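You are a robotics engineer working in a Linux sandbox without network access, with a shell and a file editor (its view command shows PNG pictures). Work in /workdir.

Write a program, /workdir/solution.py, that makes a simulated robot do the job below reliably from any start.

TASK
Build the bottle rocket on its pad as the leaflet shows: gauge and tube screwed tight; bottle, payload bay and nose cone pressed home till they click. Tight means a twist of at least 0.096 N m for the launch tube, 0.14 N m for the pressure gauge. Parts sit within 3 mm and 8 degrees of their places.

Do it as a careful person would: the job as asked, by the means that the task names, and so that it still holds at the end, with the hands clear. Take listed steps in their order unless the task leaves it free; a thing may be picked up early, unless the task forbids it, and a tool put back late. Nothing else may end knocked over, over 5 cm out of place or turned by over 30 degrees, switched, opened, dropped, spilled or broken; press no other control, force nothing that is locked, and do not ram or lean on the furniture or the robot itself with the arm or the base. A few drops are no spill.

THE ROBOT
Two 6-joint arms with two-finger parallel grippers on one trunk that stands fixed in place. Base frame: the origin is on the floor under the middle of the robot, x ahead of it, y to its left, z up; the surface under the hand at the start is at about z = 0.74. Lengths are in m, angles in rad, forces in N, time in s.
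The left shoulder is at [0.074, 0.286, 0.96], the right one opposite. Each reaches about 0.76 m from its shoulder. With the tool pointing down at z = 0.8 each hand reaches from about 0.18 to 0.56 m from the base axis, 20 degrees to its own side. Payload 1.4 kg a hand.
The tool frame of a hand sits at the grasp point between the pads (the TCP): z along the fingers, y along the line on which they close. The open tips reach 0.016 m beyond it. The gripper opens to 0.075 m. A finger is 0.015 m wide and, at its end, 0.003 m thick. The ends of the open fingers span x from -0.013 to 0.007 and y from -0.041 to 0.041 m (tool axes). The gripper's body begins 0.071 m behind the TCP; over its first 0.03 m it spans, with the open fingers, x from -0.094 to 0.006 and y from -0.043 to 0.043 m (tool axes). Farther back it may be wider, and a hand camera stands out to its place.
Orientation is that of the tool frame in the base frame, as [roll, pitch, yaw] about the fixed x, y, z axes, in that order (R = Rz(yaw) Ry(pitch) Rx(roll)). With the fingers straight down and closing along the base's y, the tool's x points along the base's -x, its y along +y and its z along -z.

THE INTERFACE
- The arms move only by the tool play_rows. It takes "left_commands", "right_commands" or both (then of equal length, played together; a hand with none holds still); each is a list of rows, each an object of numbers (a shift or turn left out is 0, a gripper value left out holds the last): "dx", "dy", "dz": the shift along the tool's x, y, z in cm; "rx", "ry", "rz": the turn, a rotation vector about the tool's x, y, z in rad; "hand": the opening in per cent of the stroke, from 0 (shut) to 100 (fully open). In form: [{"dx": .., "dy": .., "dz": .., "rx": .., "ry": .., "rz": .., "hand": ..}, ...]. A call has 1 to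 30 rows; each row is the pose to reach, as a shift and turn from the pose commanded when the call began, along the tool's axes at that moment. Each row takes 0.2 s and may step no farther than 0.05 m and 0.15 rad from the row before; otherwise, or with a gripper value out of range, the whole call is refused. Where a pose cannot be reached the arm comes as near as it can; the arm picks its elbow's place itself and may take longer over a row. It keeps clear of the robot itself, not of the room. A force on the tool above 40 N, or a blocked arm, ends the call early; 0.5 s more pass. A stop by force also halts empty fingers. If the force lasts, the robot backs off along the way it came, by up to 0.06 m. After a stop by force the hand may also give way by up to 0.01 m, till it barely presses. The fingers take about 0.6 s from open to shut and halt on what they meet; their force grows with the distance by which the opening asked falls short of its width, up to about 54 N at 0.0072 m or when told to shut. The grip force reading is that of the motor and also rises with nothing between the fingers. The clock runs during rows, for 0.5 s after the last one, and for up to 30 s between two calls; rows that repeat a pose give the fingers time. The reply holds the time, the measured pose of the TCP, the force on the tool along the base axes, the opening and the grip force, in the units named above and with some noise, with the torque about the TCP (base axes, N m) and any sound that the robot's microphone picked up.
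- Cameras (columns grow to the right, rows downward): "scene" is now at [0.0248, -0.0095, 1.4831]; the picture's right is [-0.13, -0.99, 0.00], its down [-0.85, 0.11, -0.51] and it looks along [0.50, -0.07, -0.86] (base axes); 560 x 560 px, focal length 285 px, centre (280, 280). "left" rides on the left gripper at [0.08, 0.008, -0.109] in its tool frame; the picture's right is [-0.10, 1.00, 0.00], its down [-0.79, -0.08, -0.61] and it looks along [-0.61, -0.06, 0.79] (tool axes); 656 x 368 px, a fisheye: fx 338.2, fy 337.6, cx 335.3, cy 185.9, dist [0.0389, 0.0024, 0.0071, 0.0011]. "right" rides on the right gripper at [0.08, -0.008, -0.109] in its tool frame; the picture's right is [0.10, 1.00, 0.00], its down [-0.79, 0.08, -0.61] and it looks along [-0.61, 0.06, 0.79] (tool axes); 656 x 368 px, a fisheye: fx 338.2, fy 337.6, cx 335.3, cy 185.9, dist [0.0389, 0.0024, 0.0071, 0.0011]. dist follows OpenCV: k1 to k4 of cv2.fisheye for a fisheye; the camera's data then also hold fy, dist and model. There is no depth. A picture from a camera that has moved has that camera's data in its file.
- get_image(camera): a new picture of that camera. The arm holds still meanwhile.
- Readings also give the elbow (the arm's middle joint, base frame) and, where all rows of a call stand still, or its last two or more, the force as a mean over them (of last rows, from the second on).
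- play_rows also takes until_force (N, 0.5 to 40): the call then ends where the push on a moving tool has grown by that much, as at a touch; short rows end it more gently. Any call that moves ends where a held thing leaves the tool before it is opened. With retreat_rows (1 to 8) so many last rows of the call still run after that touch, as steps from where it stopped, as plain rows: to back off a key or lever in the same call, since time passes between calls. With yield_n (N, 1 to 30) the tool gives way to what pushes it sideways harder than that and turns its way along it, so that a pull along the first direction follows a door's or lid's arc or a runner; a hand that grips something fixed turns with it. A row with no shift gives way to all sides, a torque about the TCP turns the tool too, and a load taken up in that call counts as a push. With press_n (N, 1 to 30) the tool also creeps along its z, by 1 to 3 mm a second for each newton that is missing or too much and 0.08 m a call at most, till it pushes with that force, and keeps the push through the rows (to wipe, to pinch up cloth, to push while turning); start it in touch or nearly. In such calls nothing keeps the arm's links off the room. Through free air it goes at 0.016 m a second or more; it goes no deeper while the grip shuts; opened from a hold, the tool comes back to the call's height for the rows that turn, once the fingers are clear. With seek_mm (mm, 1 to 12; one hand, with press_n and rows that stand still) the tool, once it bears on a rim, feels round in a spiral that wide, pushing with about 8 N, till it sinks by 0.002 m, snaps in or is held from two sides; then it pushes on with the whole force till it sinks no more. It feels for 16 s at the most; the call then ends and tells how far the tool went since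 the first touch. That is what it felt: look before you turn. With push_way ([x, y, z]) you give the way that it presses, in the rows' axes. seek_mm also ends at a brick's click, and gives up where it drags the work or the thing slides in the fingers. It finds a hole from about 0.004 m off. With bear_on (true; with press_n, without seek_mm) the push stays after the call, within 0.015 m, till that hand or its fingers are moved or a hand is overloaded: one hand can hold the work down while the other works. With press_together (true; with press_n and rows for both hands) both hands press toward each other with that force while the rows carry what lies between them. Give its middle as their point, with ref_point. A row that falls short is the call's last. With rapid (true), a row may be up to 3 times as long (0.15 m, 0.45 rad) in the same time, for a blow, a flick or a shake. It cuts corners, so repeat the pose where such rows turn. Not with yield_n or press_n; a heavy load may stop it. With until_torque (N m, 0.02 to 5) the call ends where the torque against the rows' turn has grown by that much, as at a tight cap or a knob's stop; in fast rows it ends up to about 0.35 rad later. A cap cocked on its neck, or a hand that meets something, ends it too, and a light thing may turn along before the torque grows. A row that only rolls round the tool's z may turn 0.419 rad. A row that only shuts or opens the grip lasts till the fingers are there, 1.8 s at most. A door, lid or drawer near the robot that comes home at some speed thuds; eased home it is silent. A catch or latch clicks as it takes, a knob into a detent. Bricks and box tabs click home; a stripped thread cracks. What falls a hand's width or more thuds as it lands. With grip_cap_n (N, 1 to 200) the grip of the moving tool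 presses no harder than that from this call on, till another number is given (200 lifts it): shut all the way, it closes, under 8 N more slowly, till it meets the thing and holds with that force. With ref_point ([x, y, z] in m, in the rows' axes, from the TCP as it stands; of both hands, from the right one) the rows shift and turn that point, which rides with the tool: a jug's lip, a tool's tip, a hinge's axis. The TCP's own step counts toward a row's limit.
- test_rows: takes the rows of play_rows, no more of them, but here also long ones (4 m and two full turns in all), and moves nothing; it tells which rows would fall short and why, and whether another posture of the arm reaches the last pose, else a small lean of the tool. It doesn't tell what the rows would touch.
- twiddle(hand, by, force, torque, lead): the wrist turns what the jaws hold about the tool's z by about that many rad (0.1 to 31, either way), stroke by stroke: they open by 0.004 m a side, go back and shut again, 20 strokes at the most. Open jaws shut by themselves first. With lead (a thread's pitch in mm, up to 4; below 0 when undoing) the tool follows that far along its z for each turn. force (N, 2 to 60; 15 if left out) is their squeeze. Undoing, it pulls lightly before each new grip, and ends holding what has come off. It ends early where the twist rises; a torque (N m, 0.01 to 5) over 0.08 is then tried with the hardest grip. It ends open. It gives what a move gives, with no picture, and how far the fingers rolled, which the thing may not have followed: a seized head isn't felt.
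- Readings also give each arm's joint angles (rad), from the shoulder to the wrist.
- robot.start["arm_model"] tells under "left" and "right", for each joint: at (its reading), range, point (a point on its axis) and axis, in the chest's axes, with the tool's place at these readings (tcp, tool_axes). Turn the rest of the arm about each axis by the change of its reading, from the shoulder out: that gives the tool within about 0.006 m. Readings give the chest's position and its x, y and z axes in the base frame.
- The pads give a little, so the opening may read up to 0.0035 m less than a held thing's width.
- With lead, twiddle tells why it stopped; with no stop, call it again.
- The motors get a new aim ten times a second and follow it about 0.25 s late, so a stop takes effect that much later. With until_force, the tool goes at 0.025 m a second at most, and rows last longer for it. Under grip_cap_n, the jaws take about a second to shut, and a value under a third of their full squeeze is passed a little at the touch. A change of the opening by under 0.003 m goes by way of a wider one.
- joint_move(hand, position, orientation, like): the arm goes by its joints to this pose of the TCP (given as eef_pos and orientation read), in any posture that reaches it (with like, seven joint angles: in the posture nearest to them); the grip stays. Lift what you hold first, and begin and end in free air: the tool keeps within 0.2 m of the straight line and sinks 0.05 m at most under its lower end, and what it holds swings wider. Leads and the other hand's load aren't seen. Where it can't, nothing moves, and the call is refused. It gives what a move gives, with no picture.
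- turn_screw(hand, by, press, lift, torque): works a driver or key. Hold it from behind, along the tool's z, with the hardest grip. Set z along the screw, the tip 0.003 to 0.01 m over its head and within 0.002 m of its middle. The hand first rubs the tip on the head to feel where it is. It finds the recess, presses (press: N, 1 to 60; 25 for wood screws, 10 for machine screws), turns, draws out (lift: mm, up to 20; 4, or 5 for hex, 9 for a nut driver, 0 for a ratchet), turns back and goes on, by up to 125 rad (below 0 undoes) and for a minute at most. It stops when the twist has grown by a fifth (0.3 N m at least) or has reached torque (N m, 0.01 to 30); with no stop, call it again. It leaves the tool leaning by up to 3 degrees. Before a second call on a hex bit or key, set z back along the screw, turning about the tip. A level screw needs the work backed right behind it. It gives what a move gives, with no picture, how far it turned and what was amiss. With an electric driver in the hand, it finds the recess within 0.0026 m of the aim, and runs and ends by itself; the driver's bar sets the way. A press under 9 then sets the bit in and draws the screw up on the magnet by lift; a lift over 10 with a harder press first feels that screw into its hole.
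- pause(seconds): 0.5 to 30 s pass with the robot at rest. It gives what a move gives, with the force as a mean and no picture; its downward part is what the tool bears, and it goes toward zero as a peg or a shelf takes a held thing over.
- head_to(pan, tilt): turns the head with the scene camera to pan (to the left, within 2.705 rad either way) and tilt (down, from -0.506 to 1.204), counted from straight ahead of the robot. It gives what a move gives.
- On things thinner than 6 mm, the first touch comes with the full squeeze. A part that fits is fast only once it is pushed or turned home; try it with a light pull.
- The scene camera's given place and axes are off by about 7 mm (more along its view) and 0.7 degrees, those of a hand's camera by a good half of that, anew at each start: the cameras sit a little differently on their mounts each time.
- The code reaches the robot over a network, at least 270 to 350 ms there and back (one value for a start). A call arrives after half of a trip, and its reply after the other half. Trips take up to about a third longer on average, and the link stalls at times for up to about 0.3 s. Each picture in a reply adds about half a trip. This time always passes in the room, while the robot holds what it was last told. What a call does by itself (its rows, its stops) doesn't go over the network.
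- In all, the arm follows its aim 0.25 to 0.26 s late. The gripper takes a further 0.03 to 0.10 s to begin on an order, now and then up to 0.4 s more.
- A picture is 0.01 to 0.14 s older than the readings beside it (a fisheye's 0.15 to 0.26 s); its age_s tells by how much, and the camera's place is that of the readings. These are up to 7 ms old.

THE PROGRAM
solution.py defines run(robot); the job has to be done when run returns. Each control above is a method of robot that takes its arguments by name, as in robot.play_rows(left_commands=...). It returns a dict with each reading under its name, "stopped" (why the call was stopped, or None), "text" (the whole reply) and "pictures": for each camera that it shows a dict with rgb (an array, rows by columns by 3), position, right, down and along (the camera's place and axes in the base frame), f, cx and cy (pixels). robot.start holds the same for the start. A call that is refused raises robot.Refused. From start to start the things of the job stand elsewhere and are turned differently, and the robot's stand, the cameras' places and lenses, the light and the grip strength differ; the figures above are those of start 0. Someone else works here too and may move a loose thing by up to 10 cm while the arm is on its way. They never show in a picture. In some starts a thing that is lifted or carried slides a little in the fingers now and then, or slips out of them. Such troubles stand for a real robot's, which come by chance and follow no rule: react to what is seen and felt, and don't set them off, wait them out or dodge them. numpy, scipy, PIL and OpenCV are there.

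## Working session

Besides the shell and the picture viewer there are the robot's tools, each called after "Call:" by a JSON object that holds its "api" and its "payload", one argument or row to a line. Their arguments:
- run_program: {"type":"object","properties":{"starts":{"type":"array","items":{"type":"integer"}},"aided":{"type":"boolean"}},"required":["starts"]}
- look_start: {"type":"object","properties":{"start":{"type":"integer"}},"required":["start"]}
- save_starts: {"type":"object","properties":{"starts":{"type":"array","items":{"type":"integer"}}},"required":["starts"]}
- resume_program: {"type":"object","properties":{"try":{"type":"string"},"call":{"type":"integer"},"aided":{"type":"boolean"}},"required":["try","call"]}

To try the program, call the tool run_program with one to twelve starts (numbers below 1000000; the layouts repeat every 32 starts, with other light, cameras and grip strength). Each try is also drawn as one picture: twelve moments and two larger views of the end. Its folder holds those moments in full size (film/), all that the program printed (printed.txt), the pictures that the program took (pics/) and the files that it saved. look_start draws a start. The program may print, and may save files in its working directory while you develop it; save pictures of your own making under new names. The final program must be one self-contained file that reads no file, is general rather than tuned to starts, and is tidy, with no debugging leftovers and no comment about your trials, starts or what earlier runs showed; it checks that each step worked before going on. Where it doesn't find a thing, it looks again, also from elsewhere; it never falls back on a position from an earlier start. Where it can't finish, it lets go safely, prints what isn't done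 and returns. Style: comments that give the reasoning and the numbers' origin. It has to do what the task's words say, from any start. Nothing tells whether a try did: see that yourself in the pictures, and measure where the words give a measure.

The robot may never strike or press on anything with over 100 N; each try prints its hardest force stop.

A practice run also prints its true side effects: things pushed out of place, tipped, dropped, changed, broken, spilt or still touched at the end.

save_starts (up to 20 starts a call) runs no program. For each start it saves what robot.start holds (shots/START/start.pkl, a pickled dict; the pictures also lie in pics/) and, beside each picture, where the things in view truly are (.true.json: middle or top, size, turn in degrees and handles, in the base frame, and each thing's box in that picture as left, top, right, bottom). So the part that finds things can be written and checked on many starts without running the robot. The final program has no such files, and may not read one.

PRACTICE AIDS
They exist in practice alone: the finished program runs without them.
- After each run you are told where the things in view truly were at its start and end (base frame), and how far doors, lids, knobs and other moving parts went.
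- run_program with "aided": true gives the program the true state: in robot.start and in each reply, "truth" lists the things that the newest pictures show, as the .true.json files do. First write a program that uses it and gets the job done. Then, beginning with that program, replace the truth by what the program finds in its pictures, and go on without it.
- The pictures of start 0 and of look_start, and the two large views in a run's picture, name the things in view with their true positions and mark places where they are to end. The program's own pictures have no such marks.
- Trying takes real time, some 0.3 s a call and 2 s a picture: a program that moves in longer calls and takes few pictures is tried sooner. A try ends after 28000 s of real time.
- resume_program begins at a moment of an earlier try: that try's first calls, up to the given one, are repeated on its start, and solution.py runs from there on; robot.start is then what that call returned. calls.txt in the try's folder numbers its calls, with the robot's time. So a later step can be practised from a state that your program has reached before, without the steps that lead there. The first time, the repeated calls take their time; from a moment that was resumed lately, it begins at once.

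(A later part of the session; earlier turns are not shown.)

```bash
cd /workdir && cat src/e_world.py src/f_view.py
```

```text
# ---------------------------------------------------------------------------
# What is where: one Kalman filter over the arms' errors, the cameras and the things
# ---------------------------------------------------------------------------

class Filter:
    def __init__(self):
        self.members = []
        self.P = np.zeros((0, 0))

    def enrol(self, member, sigma):
        """Give a member its share of the state, and return where that lies."""
        start = len(self.P)
        self.P = np.pad(self.P, (0, len(sigma)))
        self.P[start:, start:] = np.diag(np.square(sigma))
        self.members.append(member)
        return slice(start, len(self.P))

    def correct(self, step):
        for member in self.members:
            if step[member.at].any():
                member.correct(step[member.at])


class Node:
    """A frame that rides on a parent (None: the room). Its place there is being estimated."""

    def __init__(self, state, parent=None, local=np.eye(4), sigma=np.zeros(6)):
        self.state, self.parent, self.local = state, parent, local
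        self.at = state.enrol(self, sigma)

    def pose(self):
        return self.parent.pose() @ self.local if self.parent else self.local

    def place(self):
        return self.pose()[:3, 3]

    def jacobian(self):
        """The twist of this frame in the room for each unit of the state."""
        if self.parent:
            J, axes = self.parent.jacobian(), self.parent.pose()[:3, :3]
        else:
            J, axes = np.zeros((6, len(self.state.P))), np.eye(3)
        J[:, self.at] += pose_twists(self.place(), axes)
        return J

    def correct(self, step):
        self.local = nudged(self.local, step)

    def blur(self, sigma, pivot=None, axes=np.eye(3)):
        """Allow that it has shifted, and turned about a pivot; all is given in its parent's frame."""
        M = pose_twists(np.zeros(3) if pivot is None else pivot - self.local[:3, 3], axes)
        self.state.P[self.at, self.at] += M * np.square(sigma) @ M.T

    def put(self, parent, local, sigma, pivot=None):
        """Forget where it was."""
        self.parent, self.local = parent, local
        self.state.P[self.at] = self.state.P[:, self.at] = 0
        self.blur(sigma, pivot)


class Thing(Node):
    def __init__(self, state, kind, *where):
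        super().__init__(state, *where)
        self.kind, self.shape = kind, SHAPES[kind]
        self.found = self.parent is not None
        self.built = False      # it has been fitted to the rocket
        self.seat = None        # the place in which it has last stood or been tried
        self.last_place = None

    def known(self):
        return self.found and (not isinstance(self.parent, Thing) or self.parent.known())

    def rides_on(self, other):
        return other in (self, self.parent) or isinstance(self.parent, Thing) and self.parent.rides_on(other)

    def middle(self):
        return carry(self.pose(), self.shape.centre)


class Finger(Node):
    """Seeing the fingers tells how the camera sits on the hand."""

    def __init__(self, arm, side):
        self.state, self.parent, self.side = arm.state, arm, side
        self.kind, self.shape = 'finger', FINGERS[side]

    @property
    def local(self):
        return frame([0, self.side * self.parent.gap / 2, 0])

    def jacobian(self):
        return self.parent.jacobian()


class ArmModel:
    """Where an arm truly is, given its readings.

    The readings are off by an offset in each joint, by the joints' give under the arm's weight,
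    by a shift and tilt of the mount, and by a small rest that changes from posture to posture."""

    TYPICAL = np.r_[np.zeros(6), 0, 0, 0.01, 0.008, np.zeros(4), -0.018, np.zeros(6)]
    DRIFT = six(0.7, 0.7, 0.7, 0.08, 0.08, 0.08)
    SPREAD = np.r_[0.015, 0.015, 0.02, 0.04, 0.04, 0.025, 0.001, 0.0015, 0.006, 0.008,
                   0.004, 0.004, 0.005, 0.004, 0.007, DRIFT]

    def __init__(self, state, name, start):
        self.state, self.name, self.side = state, name, 1 if name == 'left' else -1
        self.errors = self.TYPICAL.copy()
        self.at = state.enrol(self, self.SPREAD)
        self.q = None
        self.read(start)
        self.fingers = [Finger(self, side) for side in (-1, 1)]
        self.camera = Node(state, self, inv(self.reading) @ camera_pose(start['pictures'][name]),
                           six(3, 2.5, 4, 0.3, 0.3, 0.3))

    def read(self, reply):
        position, angles, self.gap, self.force, self.moment = (
            np.array(reply[f'{self.name}_{key}'])
            for key in ('eef_pos', 'orientation', 'finger_gap', 'wrist_force', 'moment'))
        self.reading = frame(position, Rotation.from_euler('xyz', angles).as_matrix())
        q = inverse(self.side, self.reading)
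        if self.q is not None:
            rest = slice(self.at.stop - 6, self.at.stop)
            keep = math.exp(-norm(q - self.q) / 0.4)
            self.errors[-6:] *= keep
            self.state.P[rest] *= keep
            self.state.P[:, rest] *= keep
            self.state.P[rest, rest] += np.diag(self.DRIFT ** 2 * (1 - keep ** 2))
        self.q = q
        self.correct(0)

    def correct(self, step):
        self.errors += step
        R = rot([*self.errors[13:15], 0])
        self.mount = frame(shoulder(self.side) - R @ shoulder(self.side) + self.errors[10:13], R)
        self.points, self.axes, self.tool = self.chain(self.q)

    def bend(self, q):
        bend = np.zeros_like(q) + self.errors[:6]
        bend[..., 1:5] += self.errors[6:10] * weight_torques(q)
        return bend

    def chain(self, q):
        """As forward(), but what is true when the joints read q."""
        points, axes, tool = forward(self.side, q + self.bend(q))
        return (carry(self.mount, points), axes @ self.mount[:3, :3].T,
                nudged(self.mount @ tool, self.errors[-6:]))

    def solve(self, T):
        """What the joints have to read for the tool to be truly at T."""
        q = inverse(self.side, inv(self.mount) @ nudged(T, -self.errors[-6:]))
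        return q - self.bend(q - self.bend(q))

    def pose(self):
        return self.tool

    def jacobian(self):
        J = np.zeros((6, len(self.state.P)))
        joints = twists(self.axes, self.points)
        J[:, self.at] = np.hstack([joints, joints[:, 1:5] * weight_torques(self.q),
                                   pose_twists(self.points[0])[:, :5],
                                   pose_twists(self.tool[:3, 3])])
        return J

    def bodies(self, camera):
        """What of this arm may hide things from a camera."""
        links = [(LINK, frame(a, onto(UP, b - a))) for a, b in zip(self.points[1:3], self.points[2:4])]
        case = [] if camera is self.camera else [(CAMERA_CASE, self.tool)]
        return ([(shape, T, None) for shape, T in links + case + [(PALM, self.tool)]]
                + [(finger.shape, finger.pose(), finger) for finger in self.fingers])


def camera_pose(picture):
    return frame(picture['position'], Rotation.from_matrix(
        np.array([picture[axis] for axis in ('right', 'down', 'along')]).T).as_matrix())


# ---------------------------------------------------------------------------
# Pictures: colours, templates and edges
# ---------------------------------------------------------------------------

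# A pixel is described by log(red / green), log(blue / green) and log brightness, each less the
# table's, which takes out the light and the camera's colour cast. Each row is one shade of a
# colour: the mean of these three, their standard deviations, and their correlations.
#SHADES


def shade_weights():
    """Each shade's log likelihood, as weights on the products of a pixel's three figures."""
    rows = []
    for _, *figures in SHADES:
        mean, sigma, (ab, ac, bc) = np.reshape(figures, (3, 3))
        C = np.array([[1, ab, ac], [ab, 1, bc], [ac, bc, 1]]) * np.outer(sigma, sigma)
        M = np.c_[np.eye(3), -mean]
        Q = -0.5 * M.T @ np.linalg.inv(C) @ M
        Q[3, 3] -= 0.5 * math.log(np.linalg.det(C))
        rows.append((Q * (2 - np.eye(4)))[np.triu_indices(4)])
    return np.float32(rows)


def cast(bodies, eye, rays):
    """For each ray: the depth, the number of the body, the face and the colour that it meets."""
    depth = np.full(len(rays), 9.0)
    who, face, colour = np.full(len(rays), -1), np.zeros(len(rays), int), np.zeros(len(rays), int)
    for i, (shape, T, _) in enumerate(bodies):
        hit, d, f = shape.cast((eye - T[:3, 3]) @ T[:3, :3], rays, T[:3, :3])
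        nearer = d < depth[hit]
        hit, f = hit[nearer], f[nearer]
        depth[hit], who[hit], face[hit], colour[hit] = d[nearer], i, f, shape.paint[f]
    return depth, who, face, colour


def grid(low, counts, step):
    u, v = np.meshgrid(*(low[k] + step * np.arange(counts[k]) for k in (0, 1)))
    return np.stack([u, v], -1)


class View:
    """One picture, with its lens and the likeness of each pixel to each colour."""

    WEIGHTS = shade_weights()

    def __init__(self, picture, camera, posture):
        self.camera, self.posture = camera, posture
        self.rgb = cv2.GaussianBlur(np.float32(picture['rgb']), (0, 0), 0.7)
        self.size = np.array(self.rgb.shape[1::-1])
        self.f = np.array([picture['f'], picture.get('fy', picture['f'])])
        self.centre = np.array([picture['cx'], picture['cy']])
        self.bulge = np.r_[1, picture['dist']] if 'dist' in picture else None
        self.likeness = self.brightness = None

    def project(self, X):
        T = self.camera.pose()
        X = (X - T[:3, 3]) @ T[:3, :3]
        r = norm(X[..., :2]) + 1e-12
        a = np.minimum(np.arctan2(r, X[..., 2]), 1.45)
        out = np.tan(a) if self.bulge is None else a * np.polyval(self.bulge[::-1], a * a)
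        return X[..., :2] * (out / r)[..., None] * self.f + self.centre

    def rays(self, uv):
        xy = (uv.reshape(-1, 2) - self.centre) / self.f
        r = norm(xy) + 1e-12
        a = np.arctan(r) if self.bulge is None else r
        for _ in range(0 if self.bulge is None else 5):
            a = r / np.polyval(self.bulge[::-1], a * a)
        return np.c_[xy * (np.sin(a) / r)[:, None], np.cos(a)] @ self.camera.pose()[:3, :3].T

    def cast(self, bodies, uv):
        found = cast(bodies, self.camera.place(), self.rays(uv))
        return [a.reshape(uv.shape[:-1]) for a in found]

    def on_plane(self, uv, z):
        eye, rays = self.camera.place(), self.rays(uv)
        along = (z - eye[2]) / np.minimum(rays[:, 2], -0.02)
        return (eye + rays * along[:, None]).reshape(uv.shape[:-1] + (3,))

    def shows(self, uv, margin=0):
        return ((uv >= margin) & (uv <= self.size - 1 - margin)).all(-1)

    def scale(self, X):
        """Pixels for each metre at X."""
        return self.f[0] / norm(X - self.camera.place())

    def slopes(self, X, ways):
        """How far, in pixels along ways, the points X move for each unit of their twist."""
        moved = self.project(X + 1e-5 * np.r_[np.zeros((1, 3)), np.eye(3)][:, None])
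        D = ((moved[1:] - moved[0]) * ways).sum(-1).T / 1e-5
        return np.hstack([D, np.cross(X, D)])

    def figures(self, bodies, last):
        """Each pixel's three figures, and the table's colour that they were counted from."""
        logs = np.log(self.rgb + 8) @ np.float32([[1, 0, 1 / 3], [-1, -1, 1 / 3], [0, 1, 1 / 3]])
        uv = grid((6, 6), self.size // 12, 12)
        x, y, _ = np.moveaxis(self.on_plane(uv, TABLE), -1, 0)
        bare = logs[uv[..., 1], uv[..., 0]][
            (self.cast(bodies, uv)[1] < 0) & (x > 0.2) & (x < 0.8) & (abs(y) < 0.6)]
        # The table is the commonest greyish blue in sight.
        bare = bare[(norm(bare[:, :2] - [-0.12, 0.1]) < 0.25) & (bare[:, 1] > bare[:, 0] - 0.03)]
        table = np.median(bare, 0) if len(bare) > 40 or last is None and len(bare) else last
        if table is None:
            raise Trouble('the table is not in sight')
        return logs - table, table

    def read_colours(self, bodies, last):
        figures, table = self.figures(bodies, last)
        terms = np.vstack([figures.reshape(-1, 3).T, np.ones((1, self.size.prod()), np.float32)])
        i, j = np.triu_indices(4)
        odds = self.WEIGHTS @ (terms[i] * terms[j])
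        # -2 is the log likelihood of a colour that belongs to nothing here.
        best = np.maximum(odds.max(0), -2)
        self.likeness = np.full((len(COLOURS), self.size.prod()), 0.6, np.float16)
        for c, colour in enumerate(COLOURS[:ANY]):
            own = odds[[name == colour for name, *_ in SHADES]].max(0)
            self.likeness[c] = 1 / (1 + ((best - own) / 3) ** 2)
        self.brightness = math.exp(table[2])
        return table

    def like(self, colour, uv):
        u, v = np.moveaxis(np.clip(np.rint(uv), 0, self.size - 1).astype(int), -1, 0)
        return np.float32(self.likeness[colour, v * self.size[0] + u])

    def match(self, group, others, reach, detail=26):
        """Slide a drawing of some bodies over the picture, by up to reach pixels.

        Returns a score from -1 (not there) over 0 (can't tell) to 1, the share of the drawing
        that is in sight, the best shift, and that shift's covariance."""
        corners = np.vstack([carry(T, shape.corners) for shape, T, _ in group])
        uv = np.clip(self.project(corners), -0.3 * self.size, 1.3 * self.size)
        step = max(1.0, math.sqrt(np.ptp(uv, axis=0).prod()) / detail, reach / 24)
        n = math.ceil(reach / step)
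        counts = (np.ptp(uv, axis=0) / step).astype(int) + 8 + 2 * n
        uv = grid(uv.min(0) - (n + 3) * step, counts, step)
        inner = slice(n, counts[1] - n), slice(n, counts[0] - n)
        depth, who, _, colour = self.cast(group, uv[inner])
        behind, _, _, backdrop = self.cast(others, uv)
        drawn = (who >= 0) & (colour != ANY)
        if not drawn.any():
            return 0, 0, None, None
        clear = self.shows(uv) & (behind > depth.min())
        seen = drawn & (depth < behind[inner] + 0.002)
        share = (seen & clear[inner]).sum() / drawn.sum()
        if seen.sum() < 8:
            return 0, share, None, None
        usual = self.like(backdrop, uv)
        # Beyond the table lies a pale wall, against which white proves nothing.
        wall = (behind > 8) & (abs(self.on_plane(uv, TABLE)[..., :2] - AREA[0]) > np.add(AREA[1], 0.1)).any(-1)
        usual[wall] = np.maximum(usual[wall], self.like(COLOURS.index('white'), uv[wall]))

        def slide(values, mask):
            return cv2.matchTemplate(np.float32(values * clear), np.float32(mask), cv2.TM_CCORR)

        gains = {c: self.like(c, uv) - usual for c in np.unique(colour[seen])}
        gain = sum(slide(values, seen & (colour == c)) for c, values in gains.items())
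        count = slide(1, seen)
        # Its colours have to end at its outline.
        near, far = (cv2.dilate(np.uint8(who >= 0), np.ones((k, k))) for k in (3, 7))
        stray = slide(np.max([0 * usual, *gains.values()], 0), far > near) / (slide(1, far > near) + 4)
        scores = gain / np.maximum(count, max(0.5 * seen.sum(), 10)) - stray
        shifts = grid((-n * step, -n * step), scores.shape[::-1], step).reshape(-1, 2)
        scores = scores.ravel()
        best = scores.argmax()
        weights = np.exp((scores - scores[best]) / 0.03)
        weights /= weights.sum()
        near_best = weights * (norm(shifts - shifts[best]) < 1.5 * step)
        shift = near_best @ shifts / near_best.sum()
        spread = (shifts - shift).T * weights @ (shifts - shift) + np.eye(2) * (1 + 0.7 * step) ** 2
        return scores[best], count.ravel()[best] / drawn.sum(), shift, spread

    def outlines(self, nodes, bodies):
        """For each node, sample the edges that ought to show: points and tangents in its own
        frame, the colours on either side, and which side is the node's (0: both)."""
        eye, drafts = self.camera.place(), []
        for node in nodes:
            T = node.pose()
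            edges = node.shape.edges(carry(inv(T), eye))
            apart = max(1.0, 2.5 / (self.scale(T[:3, 3]) * MM), len(edges) / 700)
            edges = edges[np.arange(0, len(edges), apart).astype(int)]
            X, uv, normal, stretch = self.edge_places(T, edges)
            keep = self.shows(uv, 6) & (stretch > 0.35)
            drafts.append((edges[keep], norm(X - eye)[keep],
                           uv[keep, None] + normal[keep, None] * np.c_[[-2.2, -0.5, 0.5, 2.2]]))
        hits = self.cast(bodies, np.vstack([draft[2] for draft in drafts]))
        ends = np.cumsum([len(draft[0]) for draft in drafts])[:-1]
        samples = {}
        for node, (edges, distance, _), depth, who, face, colour in zip(
                nodes, drafts, *(np.split(a, ends) for a in hits)):
            own = who[:, 1:3] == [owner for _, _, owner in bodies].index(node)
            beyond = depth[:, 1:3] - distance[:, None]
            slop = 1 / self.scale(node.place())
            in_sight = ((beyond > np.where(own, -0.01, -0.002) - 3 * slop).all(1)
                        & (own & (beyond < 0.005 + 3 * slop)).any(1))
            face = 1000 * who + face
            crease = (face[:, 1] != face[:, 2]) | (abs(beyond[:, 0] - beyond[:, 1]) > 0.008)
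            alone = (face[:, 0] == face[:, 1]) & (face[:, 2] == face[:, 3])
            contrast = ((colour[:, 1] != colour[:, 2]) & (colour[:, 0] == colour[:, 1])
                        & (colour[:, 2] == colour[:, 3]))
            painted = (own & (colour[:, 1:3] != ANY)).any(1)
            keep = in_sight & painted & (contrast | crease & alone & (node.kind != 'finger'))
            samples[node] = edges[keep], colour[keep, 1:3], (own[:, 0] * 1.0 - own[:, 1])[keep]
        return samples

    def edge_places(self, T, edges):
        X = carry(T, edges[:, :3])
        uv = self.project(X)
        along = self.project(X + edges[:, 3:] @ T[:3, :3].T * 1e-4) - uv
        return X, uv, unit(along)[:, ::-1] * [1, -1], norm(along) / (1e-4 * self.scale(X))

    def find_edges(self, uv, normal, colours, reach):
        """How far along each normal the edge is found, and how well it shows (0 to 1)."""
        pitch = 0.5 if reach < 4 else 1.0
        n = round(1 / pitch)
        s = np.arange(-reach - 4, reach + 4.01, pitch)
        line = uv[:, None] + s[:, None] * normal[:, None]
        aside = normal[:, None, ::-1] * [1, -1]
        rgb = sum(cv2.remap(self.rgb, np.float32(line + k * aside), None, cv2.INTER_LINEAR,
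                            borderMode=cv2.BORDER_REPLICATE) for k in (-1, 0, 1)) / 3
        lead = self.like(colours[:, :1], line) - self.like(colours[:, 1:], line)

        def at(values, pixels):
            """The values that many pixels on from each place within reach."""
            start = round((4 + pixels) * n)
            return values[:, start:start + len(s) - 8 * n]

        d = pitch
        before, here, after = (norm(at(rgb, k + d) - at(rgb, k - d)) / (2 * d * self.brightness)
                               for k in (-d, 0, d))
        change = sum(at(lead, -k) - at(lead, k) for k in (1, 2, 3)) / 3
        s = s[4 * n:-4 * n]
        contrast = colours[:, :1] != colours[:, 1:]
        quality = here / (here + 0.04) * np.where(contrast, np.clip(0.35 + 0.5 * change, 0.05, 1), 0.6)
        quality *= (here > before) & (here >= after) & (here > 0.015)
        best = np.arange(len(uv)), (quality * np.exp(-(s / reach) ** 2)).argmax(1)
        before, here, after = before[best], here[best], after[best]
        peak = np.clip(0.5 * (before - after) / (before - 2 * here + after - 1e-9), -0.5, 0.5)
        return s[best[1]] + pitch * peak, quality[best]
```

```bash
cd /workdir && cat src/g_sight.py
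```

```text
# ---------------------------------------------------------------------------
# Finding things and keeping track of them
# ---------------------------------------------------------------------------

# The colours by which each kind is sought, and the height and half width of that patch in mm.
# The large and striking come first, so that they are not taken for something smaller.
TELLTALES = dict(
    pad=(['green'], 22, 70), leaflet=(['green'], 41, 32), rack=(['wood', 'red'], 20, 55),
    stand=(['wood'], 20, 35), can=(['blue'], 35, 32), collar=(['yellow'], 28, 26),
    nose=(['red'], 45, 32), bay=(['white'], 22, 30), gauge=(['white', 'black'], 25, 20),
    chute=(['orange'], 22, 15), seal=(['black'], 5, 16), ballast=(['lead'], 12, 21),
    bottle=(['red'], 91, 22), tube=(['white'], 20, 14), fin=(['red'], 10, 22))
LEAFLET_PATCH = (0.143, 0.022, 0.041)       # its dark green picture of the rocket from above
FURNITURE = ('pad', 'leaflet', 'rack', 'stand')
# Scores of View.match(): enough from one picture, enough from several, and proof of absence.
SURE, SEEN, UNSEEN = 0.5, 0.33, -0.15
AREA = (0.505, 0), (0.335, 0.7)       # the middle and the half sizes of where things are sought
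first = operator.itemgetter(0)


def resting_poses(kind, fallen):
    """The ways in which a thing may stand or lie on a flat surface, its middle over the origin."""
    yaws = dict(can=np.arange(0, 90, 15), leaflet=np.arange(-115, -64, 5)).get(
        kind, np.arange(0, 360, 15) if kind in FURNITURE + ('fin',) else [0])
    turns = [rot_z(yaw * DEG) for yaw in yaws]
    if fallen and kind not in FURNITURE:
        if kind in ('gauge', 'collar', 'can', 'bottle', 'bay', 'ballast'):
            turns += [R @ rot_x(TURN / 2) for R in turns]
        rolls = dict(can=[45], fin=[0, 180], seal=[]).get(kind, [0])
        leans = dict(gauge=[58, 90], collar=[97]).get(kind, [90])
        turns += [rot_z(yaw * DEG) @ rot_x(tilt * DEG) @ rot_z(roll * DEG)
                  for yaw in range(0, 360, 20) for tilt in leans for roll in rolls]
    shape = SHAPES[kind]
    return [frame([*-(R @ shape.centre)[:2], -(shape.corners @ R[2]).min()], R) for R in turns]


class World:
    def __init__(self, start, make_arm):
        self.state = state = Filter()
        self.arms = [make_arm(state, name, start) for name in ('left', 'right')]
        self.head = Node(state, None, camera_pose(start['pictures']['scene']))
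        self.head_camera = Node(state, self.head, np.eye(4), six(5, 5, 8, 0.5, 0.5, 0.5))
        self.table_colours = {}
        self.parts = parts = {kind: Thing(state, kind) for kind in TELLTALES
                              if kind not in ('tube', 'fin')}
        parts['socket'] = Thing(state, 'socket', parts['pad'], frame(SOCKET_PLACE),
                                six(1, 1, 0.3, 0, 0, 0))
        parts['stud'] = Thing(state, 'stud', parts['pad'], frame(STUD_PLACE), six(2, 2, 0.5, 0, 0, 0))
        parts['tube'] = Thing(state, 'tube', parts['stand'], STAND_HOLE, six(2, 2, 0.5, 1, 1, 0))
        self.fins = [Thing(state, 'fin', parts['rack'], slot, six(2, 1, 0.3, 1, 0.3, 1))
                     for slot in RACK_SLOTS]
        parts['rocket'] = Thing(state, 'rocket', parts['socket'])     # the room that it will take up
        parts['rocket'].found = False
        self.things = [*parts.values(), *self.fins]
        self.scores = {}
        self.setbacks = 0       # how often the present step has gone wrong
        self.footprint = []     # places where things have stood, which therefore are table

    def bodies(self, camera, without=()):
        return ([body for arm in self.arms for body in arm.bodies(camera) if body[2] not in without]
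                + [(thing.shape, thing.pose(), thing) for thing in self.things
                   if thing.known() and thing not in without] + [(TRUNK, np.eye(4), None)])

    def group(self, node):
        """A node with all that rides on it."""
        return [node] + [t for t in self.things if t is not node and t.found and t.rides_on(node)]

    def ground(self, p):
        """The height of what a loose thing would lie on at p."""
        pad = self.parts['pad']
        on_pad = pad.found and (abs(carry(inv(pad.local), p)[:2]) < pad.shape.high[:2]).all()
        return TABLE + PAD_TOP * on_pad

    def posture(self):
        return [(arm.q, arm.gap) for arm in self.arms], self.head.local

    def revisit(self, views):
        """Each of some views in turn, with the robot as it stood for that picture."""
        now = self.posture()
        for view in [*views, None]:
            joints, self.head.local = view.posture if view else now
            for arm, (arm.q, arm.gap) in zip(self.arms, joints):
                arm.correct(0)
            if view:
                yield view

    def study(self, picture, camera, focus=(), widely=False):
        """Learn from a picture. The things in focus are checked more closely than the rest.
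        A loose thing that is not where it was is sought all over the picture."""
        view = View(picture, camera, self.posture())
        self.table_colours[camera] = view.read_colours(self.bodies(camera),
                                                       self.table_colours.get(camera))
        self.scores, hints, nodes = {}, {}, []
        fingers = camera.parent.fingers if widely and camera is not self.head_camera else []
        for node in fingers + self.things:
            if node in fingers or node.known() and self.worth_fitting(view, node, focus):
                if self.track(view, node, node in focus, hints):
                    nodes.append(node)
        self.fit(view, [n for n in nodes if n in fingers or n.known()], hints)
        for thing in self.things:
            score = self.scores.get(thing, 1) * thing.found
            if thing.parent is None and score < (SEEN if thing in focus else UNSEEN):
                self.find(thing, [view], SURE)
        return view

    @staticmethod
    def worth_fitting(view, thing, focus):
        middle = thing.middle()
        pixels = thing.shape.radius * view.scale(middle)
        near = any(t.rides_on(thing) for t in focus) or view.scale(middle) > 600 or not focus
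        return thing.kind != 'leaflet' and near and pixels > 4 and view.shows(view.project(middle), -0.7 * pixels)

    def pixel_spread(self, view, node, X, own=False):
        """The covariance of where X shows in the picture; with own, from the node's place alone."""
        J = view.slopes(np.array([X, X]), np.eye(2)) @ (node.jacobian() - view.camera.jacobian())
        at = node.at if own else slice(None)
        return J[:, at] @ self.state.P[at, at] @ J[:, at].T

    def track(self, view, node, closely, hints):
        """Check by its colours where a node shows. Returns whether its edges should be fitted."""
        X = carry(node.pose(), node.shape.centre)
        loose = isinstance(node, Thing) and not isinstance(node.parent, Thing)
        if isinstance(node, Thing) and not (loose or closely):
            if np.trace(self.pixel_spread(view, node, X, own=True)) < 3 ** 2:
                return True
        spread = self.pixel_spread(view, node, X)
        reach = 3 * math.sqrt(np.linalg.eigvalsh(spread)[1]) + 3 + loose * 0.012 * view.scale(X)
        group = self.group(node)
        score, share, shift, noise = view.match([(n.shape, n.pose(), n) for n in group],
                                                self.bodies(view.camera, group), min(reach, 70))
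        if shift is None or share < 0.2:
            return False
        if share > 0.4:
            self.scores[node] = score
        if score < 0.15:
            return score > -0.1 and np.trace(spread) < 3 ** 2
        if loose and shift @ np.linalg.solve(spread + noise, shift) > 3.5 ** 2:
            if node.parent is None:
                node.blur(six(15, 15, 0, 0, 0, 5))
            elif node.parent is view.camera.parent:
                node.blur(six(8, 0.3, 8, 0.3, 8, 0.3))      # it has slid between the pads
            else:
                return True
        hints[node] = node.shape.centre, view.project(X) + shift, noise
        return True

    @staticmethod
    def lose(thing):
        thing.last_place = thing.place()
        thing.parent, thing.found, thing.built = None, False, False

    def trial(self, view, thing, T, reach, detail=26):
        """How well a thing shows within reach of the pose T: the score, its weight as evidence,
        the best pose, and a hint for fit()."""
        group, X = self.group(thing), carry(T, thing.shape.centre)
        pixels = view.scale(X) * thing.shape.radius
        if not view.shows(view.project(X), -0.5 * pixels):
            return 0, 0, T, None
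        score, share, shift, noise = view.match(
            [(n.shape, T @ inv(thing.pose()) @ n.pose(), None) for n in group],
            self.bodies(view.camera, group), reach * view.scale(X) + 2, detail)
        if shift is None or share < (0.3 if thing.kind in FURNITURE else 0.5):
            return 0, 0, T, None
        uv = view.project(X) + shift
        return (score, share * min(1, pixels / 16), shifted(T, view.on_plane(uv, X[2]) - X),
                (thing.shape.centre, uv, noise))

    def free(self, thing, T):
        """Whether a thing could be at T without reaching deep into another."""
        points = carry(T, np.vstack([thing.shape.skin, thing.shape.centre]))
        return all(t.shape.distance(carry(inv(t.pose()), points)).min() > -0.005
                   for t in self.things if t.known() and not t.rides_on(thing))

    def sightings(self, view, thing, fallen):
        """The poses, with their scores, in which a thing would best explain patches of its colour."""
        colours, height, half = TELLTALES[thing.kind]
        poses, reach = resting_poses(thing.kind, fallen), min(0.5 * thing.shape.radius + 0.01, 0.07)
        others = self.bodies(view.camera, self.group(thing))
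        for uv in self.patches(view, others, colours, height * MM, half * MM):
            floor = TABLE if thing.kind in FURNITURE else self.ground(view.on_plane(uv, TABLE + 0.02))
            tried = []
            for T in poses:
                patch = carry(T, LEAFLET_PATCH if thing.kind == 'leaflet' else thing.shape.centre)
                up = patch[2] if fallen else height * MM
                T = shifted(T, [*(view.on_plane(uv, floor + up) - patch)[:2], floor])
                tried.append(self.trial(view, thing, T, reach, 16))
            T = max(tried, key=first)[2]
            score, weight, T, _ = max(
                (self.trial(view, thing, swung(T, carry(T, thing.shape.centre), rot_z(yaw * DEG)),
                            0.3 * reach) for yaw in ((0, -5, 5) if len(poses) > 1 else (0,))), key=first)
            if score > 0.05 and (abs(T[:2, 3] - AREA[0]) < AREA[1]).all() and (
                    thing.kind in FURNITURE or self.free(thing, T)):
                yield score * weight ** 0.3, T

    def find(self, thing, views, needed=SEEN, fallen=True):
        """Put a thing where some views agree best that it is, if they do agree on a place."""

        def poll(T):
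            votes = [self.trial(view, thing, T, 0.008) for view in self.revisit(views)]
            scores, weights = np.array([vote[:2] for vote in votes]).T
            return scores @ weights / (weights.sum() + 0.1), votes

        haunts = thing.seat.haunts() if thing.seat and not thing.found else []
        poses = [thing.pose()] * thing.found + [thing.seat.base.pose() @ local for local in haunts]
        polls = [poll(T) for T in poses]
        if max(map(first, polls), default=0) < SURE + 0.1:
            for _, T in sorted((sighting for view in self.revisit(views)
                                for sighting in self.sightings(view, thing, fallen)), key=first)[::-1]:
                apart = [norm(offset(T, P) / six(15, 15, 15, 30, 30, 30)) for P in poses]
                if len(poses) < 6 and min(apart, default=9) > 1:
                    poses.append(T)
                    polls.append(poll(T))
        score, votes = max(polls, key=first, default=(-1, None))
        self.polls = [(round(float(s), 2), T[:2, 3].round(2).tolist()) for (s, _), T in zip(polls, poses)] #DEV
        if thing.kind == 'leaflet':
            needed *= 0.5       # its print and the wall behind it cost it half of its score
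        if score < needed or thing.found and score < polls[0][0] + 0.1:
            return
        best = list(map(first, polls)).index(score)
        if best < len(haunts):
            base, T, sigma = thing.seat.base, haunts[best], six(3, 3, 4, 8, 8, 4)
        else:
            base, T = None, max(votes, key=lambda vote: vote[0] * vote[1])[2]
            if len(resting_poses(thing.kind, fallen)) > 1:
                turned = [swung(T, T[:3, 3], rot_z(yaw * DEG)) for yaw in (0, -3, 3, -7, 7)]
                (score, votes), T = max(((poll(T), T) for T in turned), key=lambda p: p[0][0])
            sigma = six(30, 30, 0.1, 0, 0, 8) if abs(T[2, 2]) > 0.99 else six(30, 30, 2, 6, 6, 12)
        thing.put(base, T, sigma, carry(T, thing.shape.centre))
        thing.found, self.scores[thing] = True, score
        for view, (fits, _, _, hint) in zip(self.revisit(views), votes):
            if fits > SEEN / 2:
                self.fit(view, self.group(thing), {thing: hint})
        self.footprint.append(thing.place()[:2])

    @staticmethod
    def patches(view, bodies, colours, height, half):
        """The pixels of up to three patches of these colours that no known body accounts for."""
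        cell = max(0.004, half / 4)
        xy = grid(np.subtract(*AREA) - 0.03, (np.add(AREA[1], 0.03) * 2 / cell).astype(int), cell)
        uv = view.project(np.dstack([xy, np.full(xy.shape[:2], TABLE + height)]))
        like = np.max([view.like(COLOURS.index(c), uv) for c in colours], 0) * view.shows(uv)
        likely = like > 0.3
        like[likely] -= view.like(view.cast(bodies, uv[likely])[3], uv[likely])
        like = np.float32(np.maximum(like, 0) * likely)
        inner, outer = (cv2.GaussianBlur(like, (0, 0), k * half / cell) for k in (0.55, 1.5))
        contrast = inner - outer
        peaks = (contrast >= cv2.dilate(contrast, np.ones((7, 7)))) & (contrast > 0.08)
        return uv[peaks][np.argsort(-contrast[peaks])[:3]]

    def fit(self, view, nodes, hints):
        """Update the filter with the nodes' edges, seeking them ever nearer to where they should be."""
        if not nodes:
            return
        state, total, samples = self.state, np.zeros(len(self.state.P)), {}
        for i, reach in enumerate((0, 8, 5, 3, 2, 2)):
            if i in (1, 3):
                samples = view.outlines(nodes, self.bodies(view.camera))
            H, b, camera = np.zeros_like(state.P), np.zeros_like(total), view.camera.jacobian()
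            for node in nodes:
                A, g = self.evidence(view, node, samples.get(node), hints.get(node), reach)
                J = node.jacobian() - camera
                H += J.T @ A @ J
                b += J.T @ g
            P = np.linalg.solve(np.eye(len(H)) + state.P @ H, state.P)
            step = P @ (b + H @ total) - total
            state.correct(step)
            total += step
        state.P = (P + P.T) / 2

    @staticmethod
    def evidence(view, node, samples, hint, reach):
        """What the picture says of a node's twist against the camera: information matrix and vector."""
        T = node.pose()
        A, g = np.zeros((6, 6)), np.zeros(6)
        if samples and len(samples[0]) > 5:
            edges, colours, side = samples
            X, uv, normal, _ = view.edge_places(T, edges)
            miss, quality = view.find_edges(uv, normal, colours, reach)
            noise = 0.3 * reach
            weight = quality / (1 + (miss / noise) ** 2) ** 1.5 / noise ** 2
            # Blur makes an outline seem up to 0.4 pixels too wide or narrow all round.
            rows = np.c_[view.slopes(X, normal), side]
            A, g = rows.T * weight @ rows, rows.T @ (weight * miss)
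            share = A[:6, 6] / (A[6, 6] + 0.4 ** -2)
            A, g = A[:6, :6] - np.outer(share, A[6, :6]), g[:6] - share * g[6]
        if hint:
            X = carry(T, hint[0])
            rows = view.slopes(np.array([X, X]), np.eye(2))
            miss = hint[1] - view.project(X)
            doubt = 1 + (reach > 0) * miss @ np.linalg.solve(hint[2], miss) / 2
            weighted = np.linalg.solve(hint[2] * doubt, rows)
            A, g = A + rows.T @ weighted, g + weighted.T @ miss
        # However many edges agree, the model's own errors set a floor to what they can tell.
        X = carry(T, node.shape.centre)
        ray = X - view.camera.place()
        across, turn = 0.15 * MM + 0.3 / view.scale(X), 0.1 * DEG + 0.2 * MM / node.shape.radius
        along = across + norm(ray) * (0.002 + 0.25 * MM / node.shape.radius)
        floor = pose_twists(X, onto(UP, ray)) * [across, across, along, *[turn] * 3]
        damp = np.linalg.inv(np.eye(6) + A @ floor @ floor.T)
        return damp @ A, damp @ g
```

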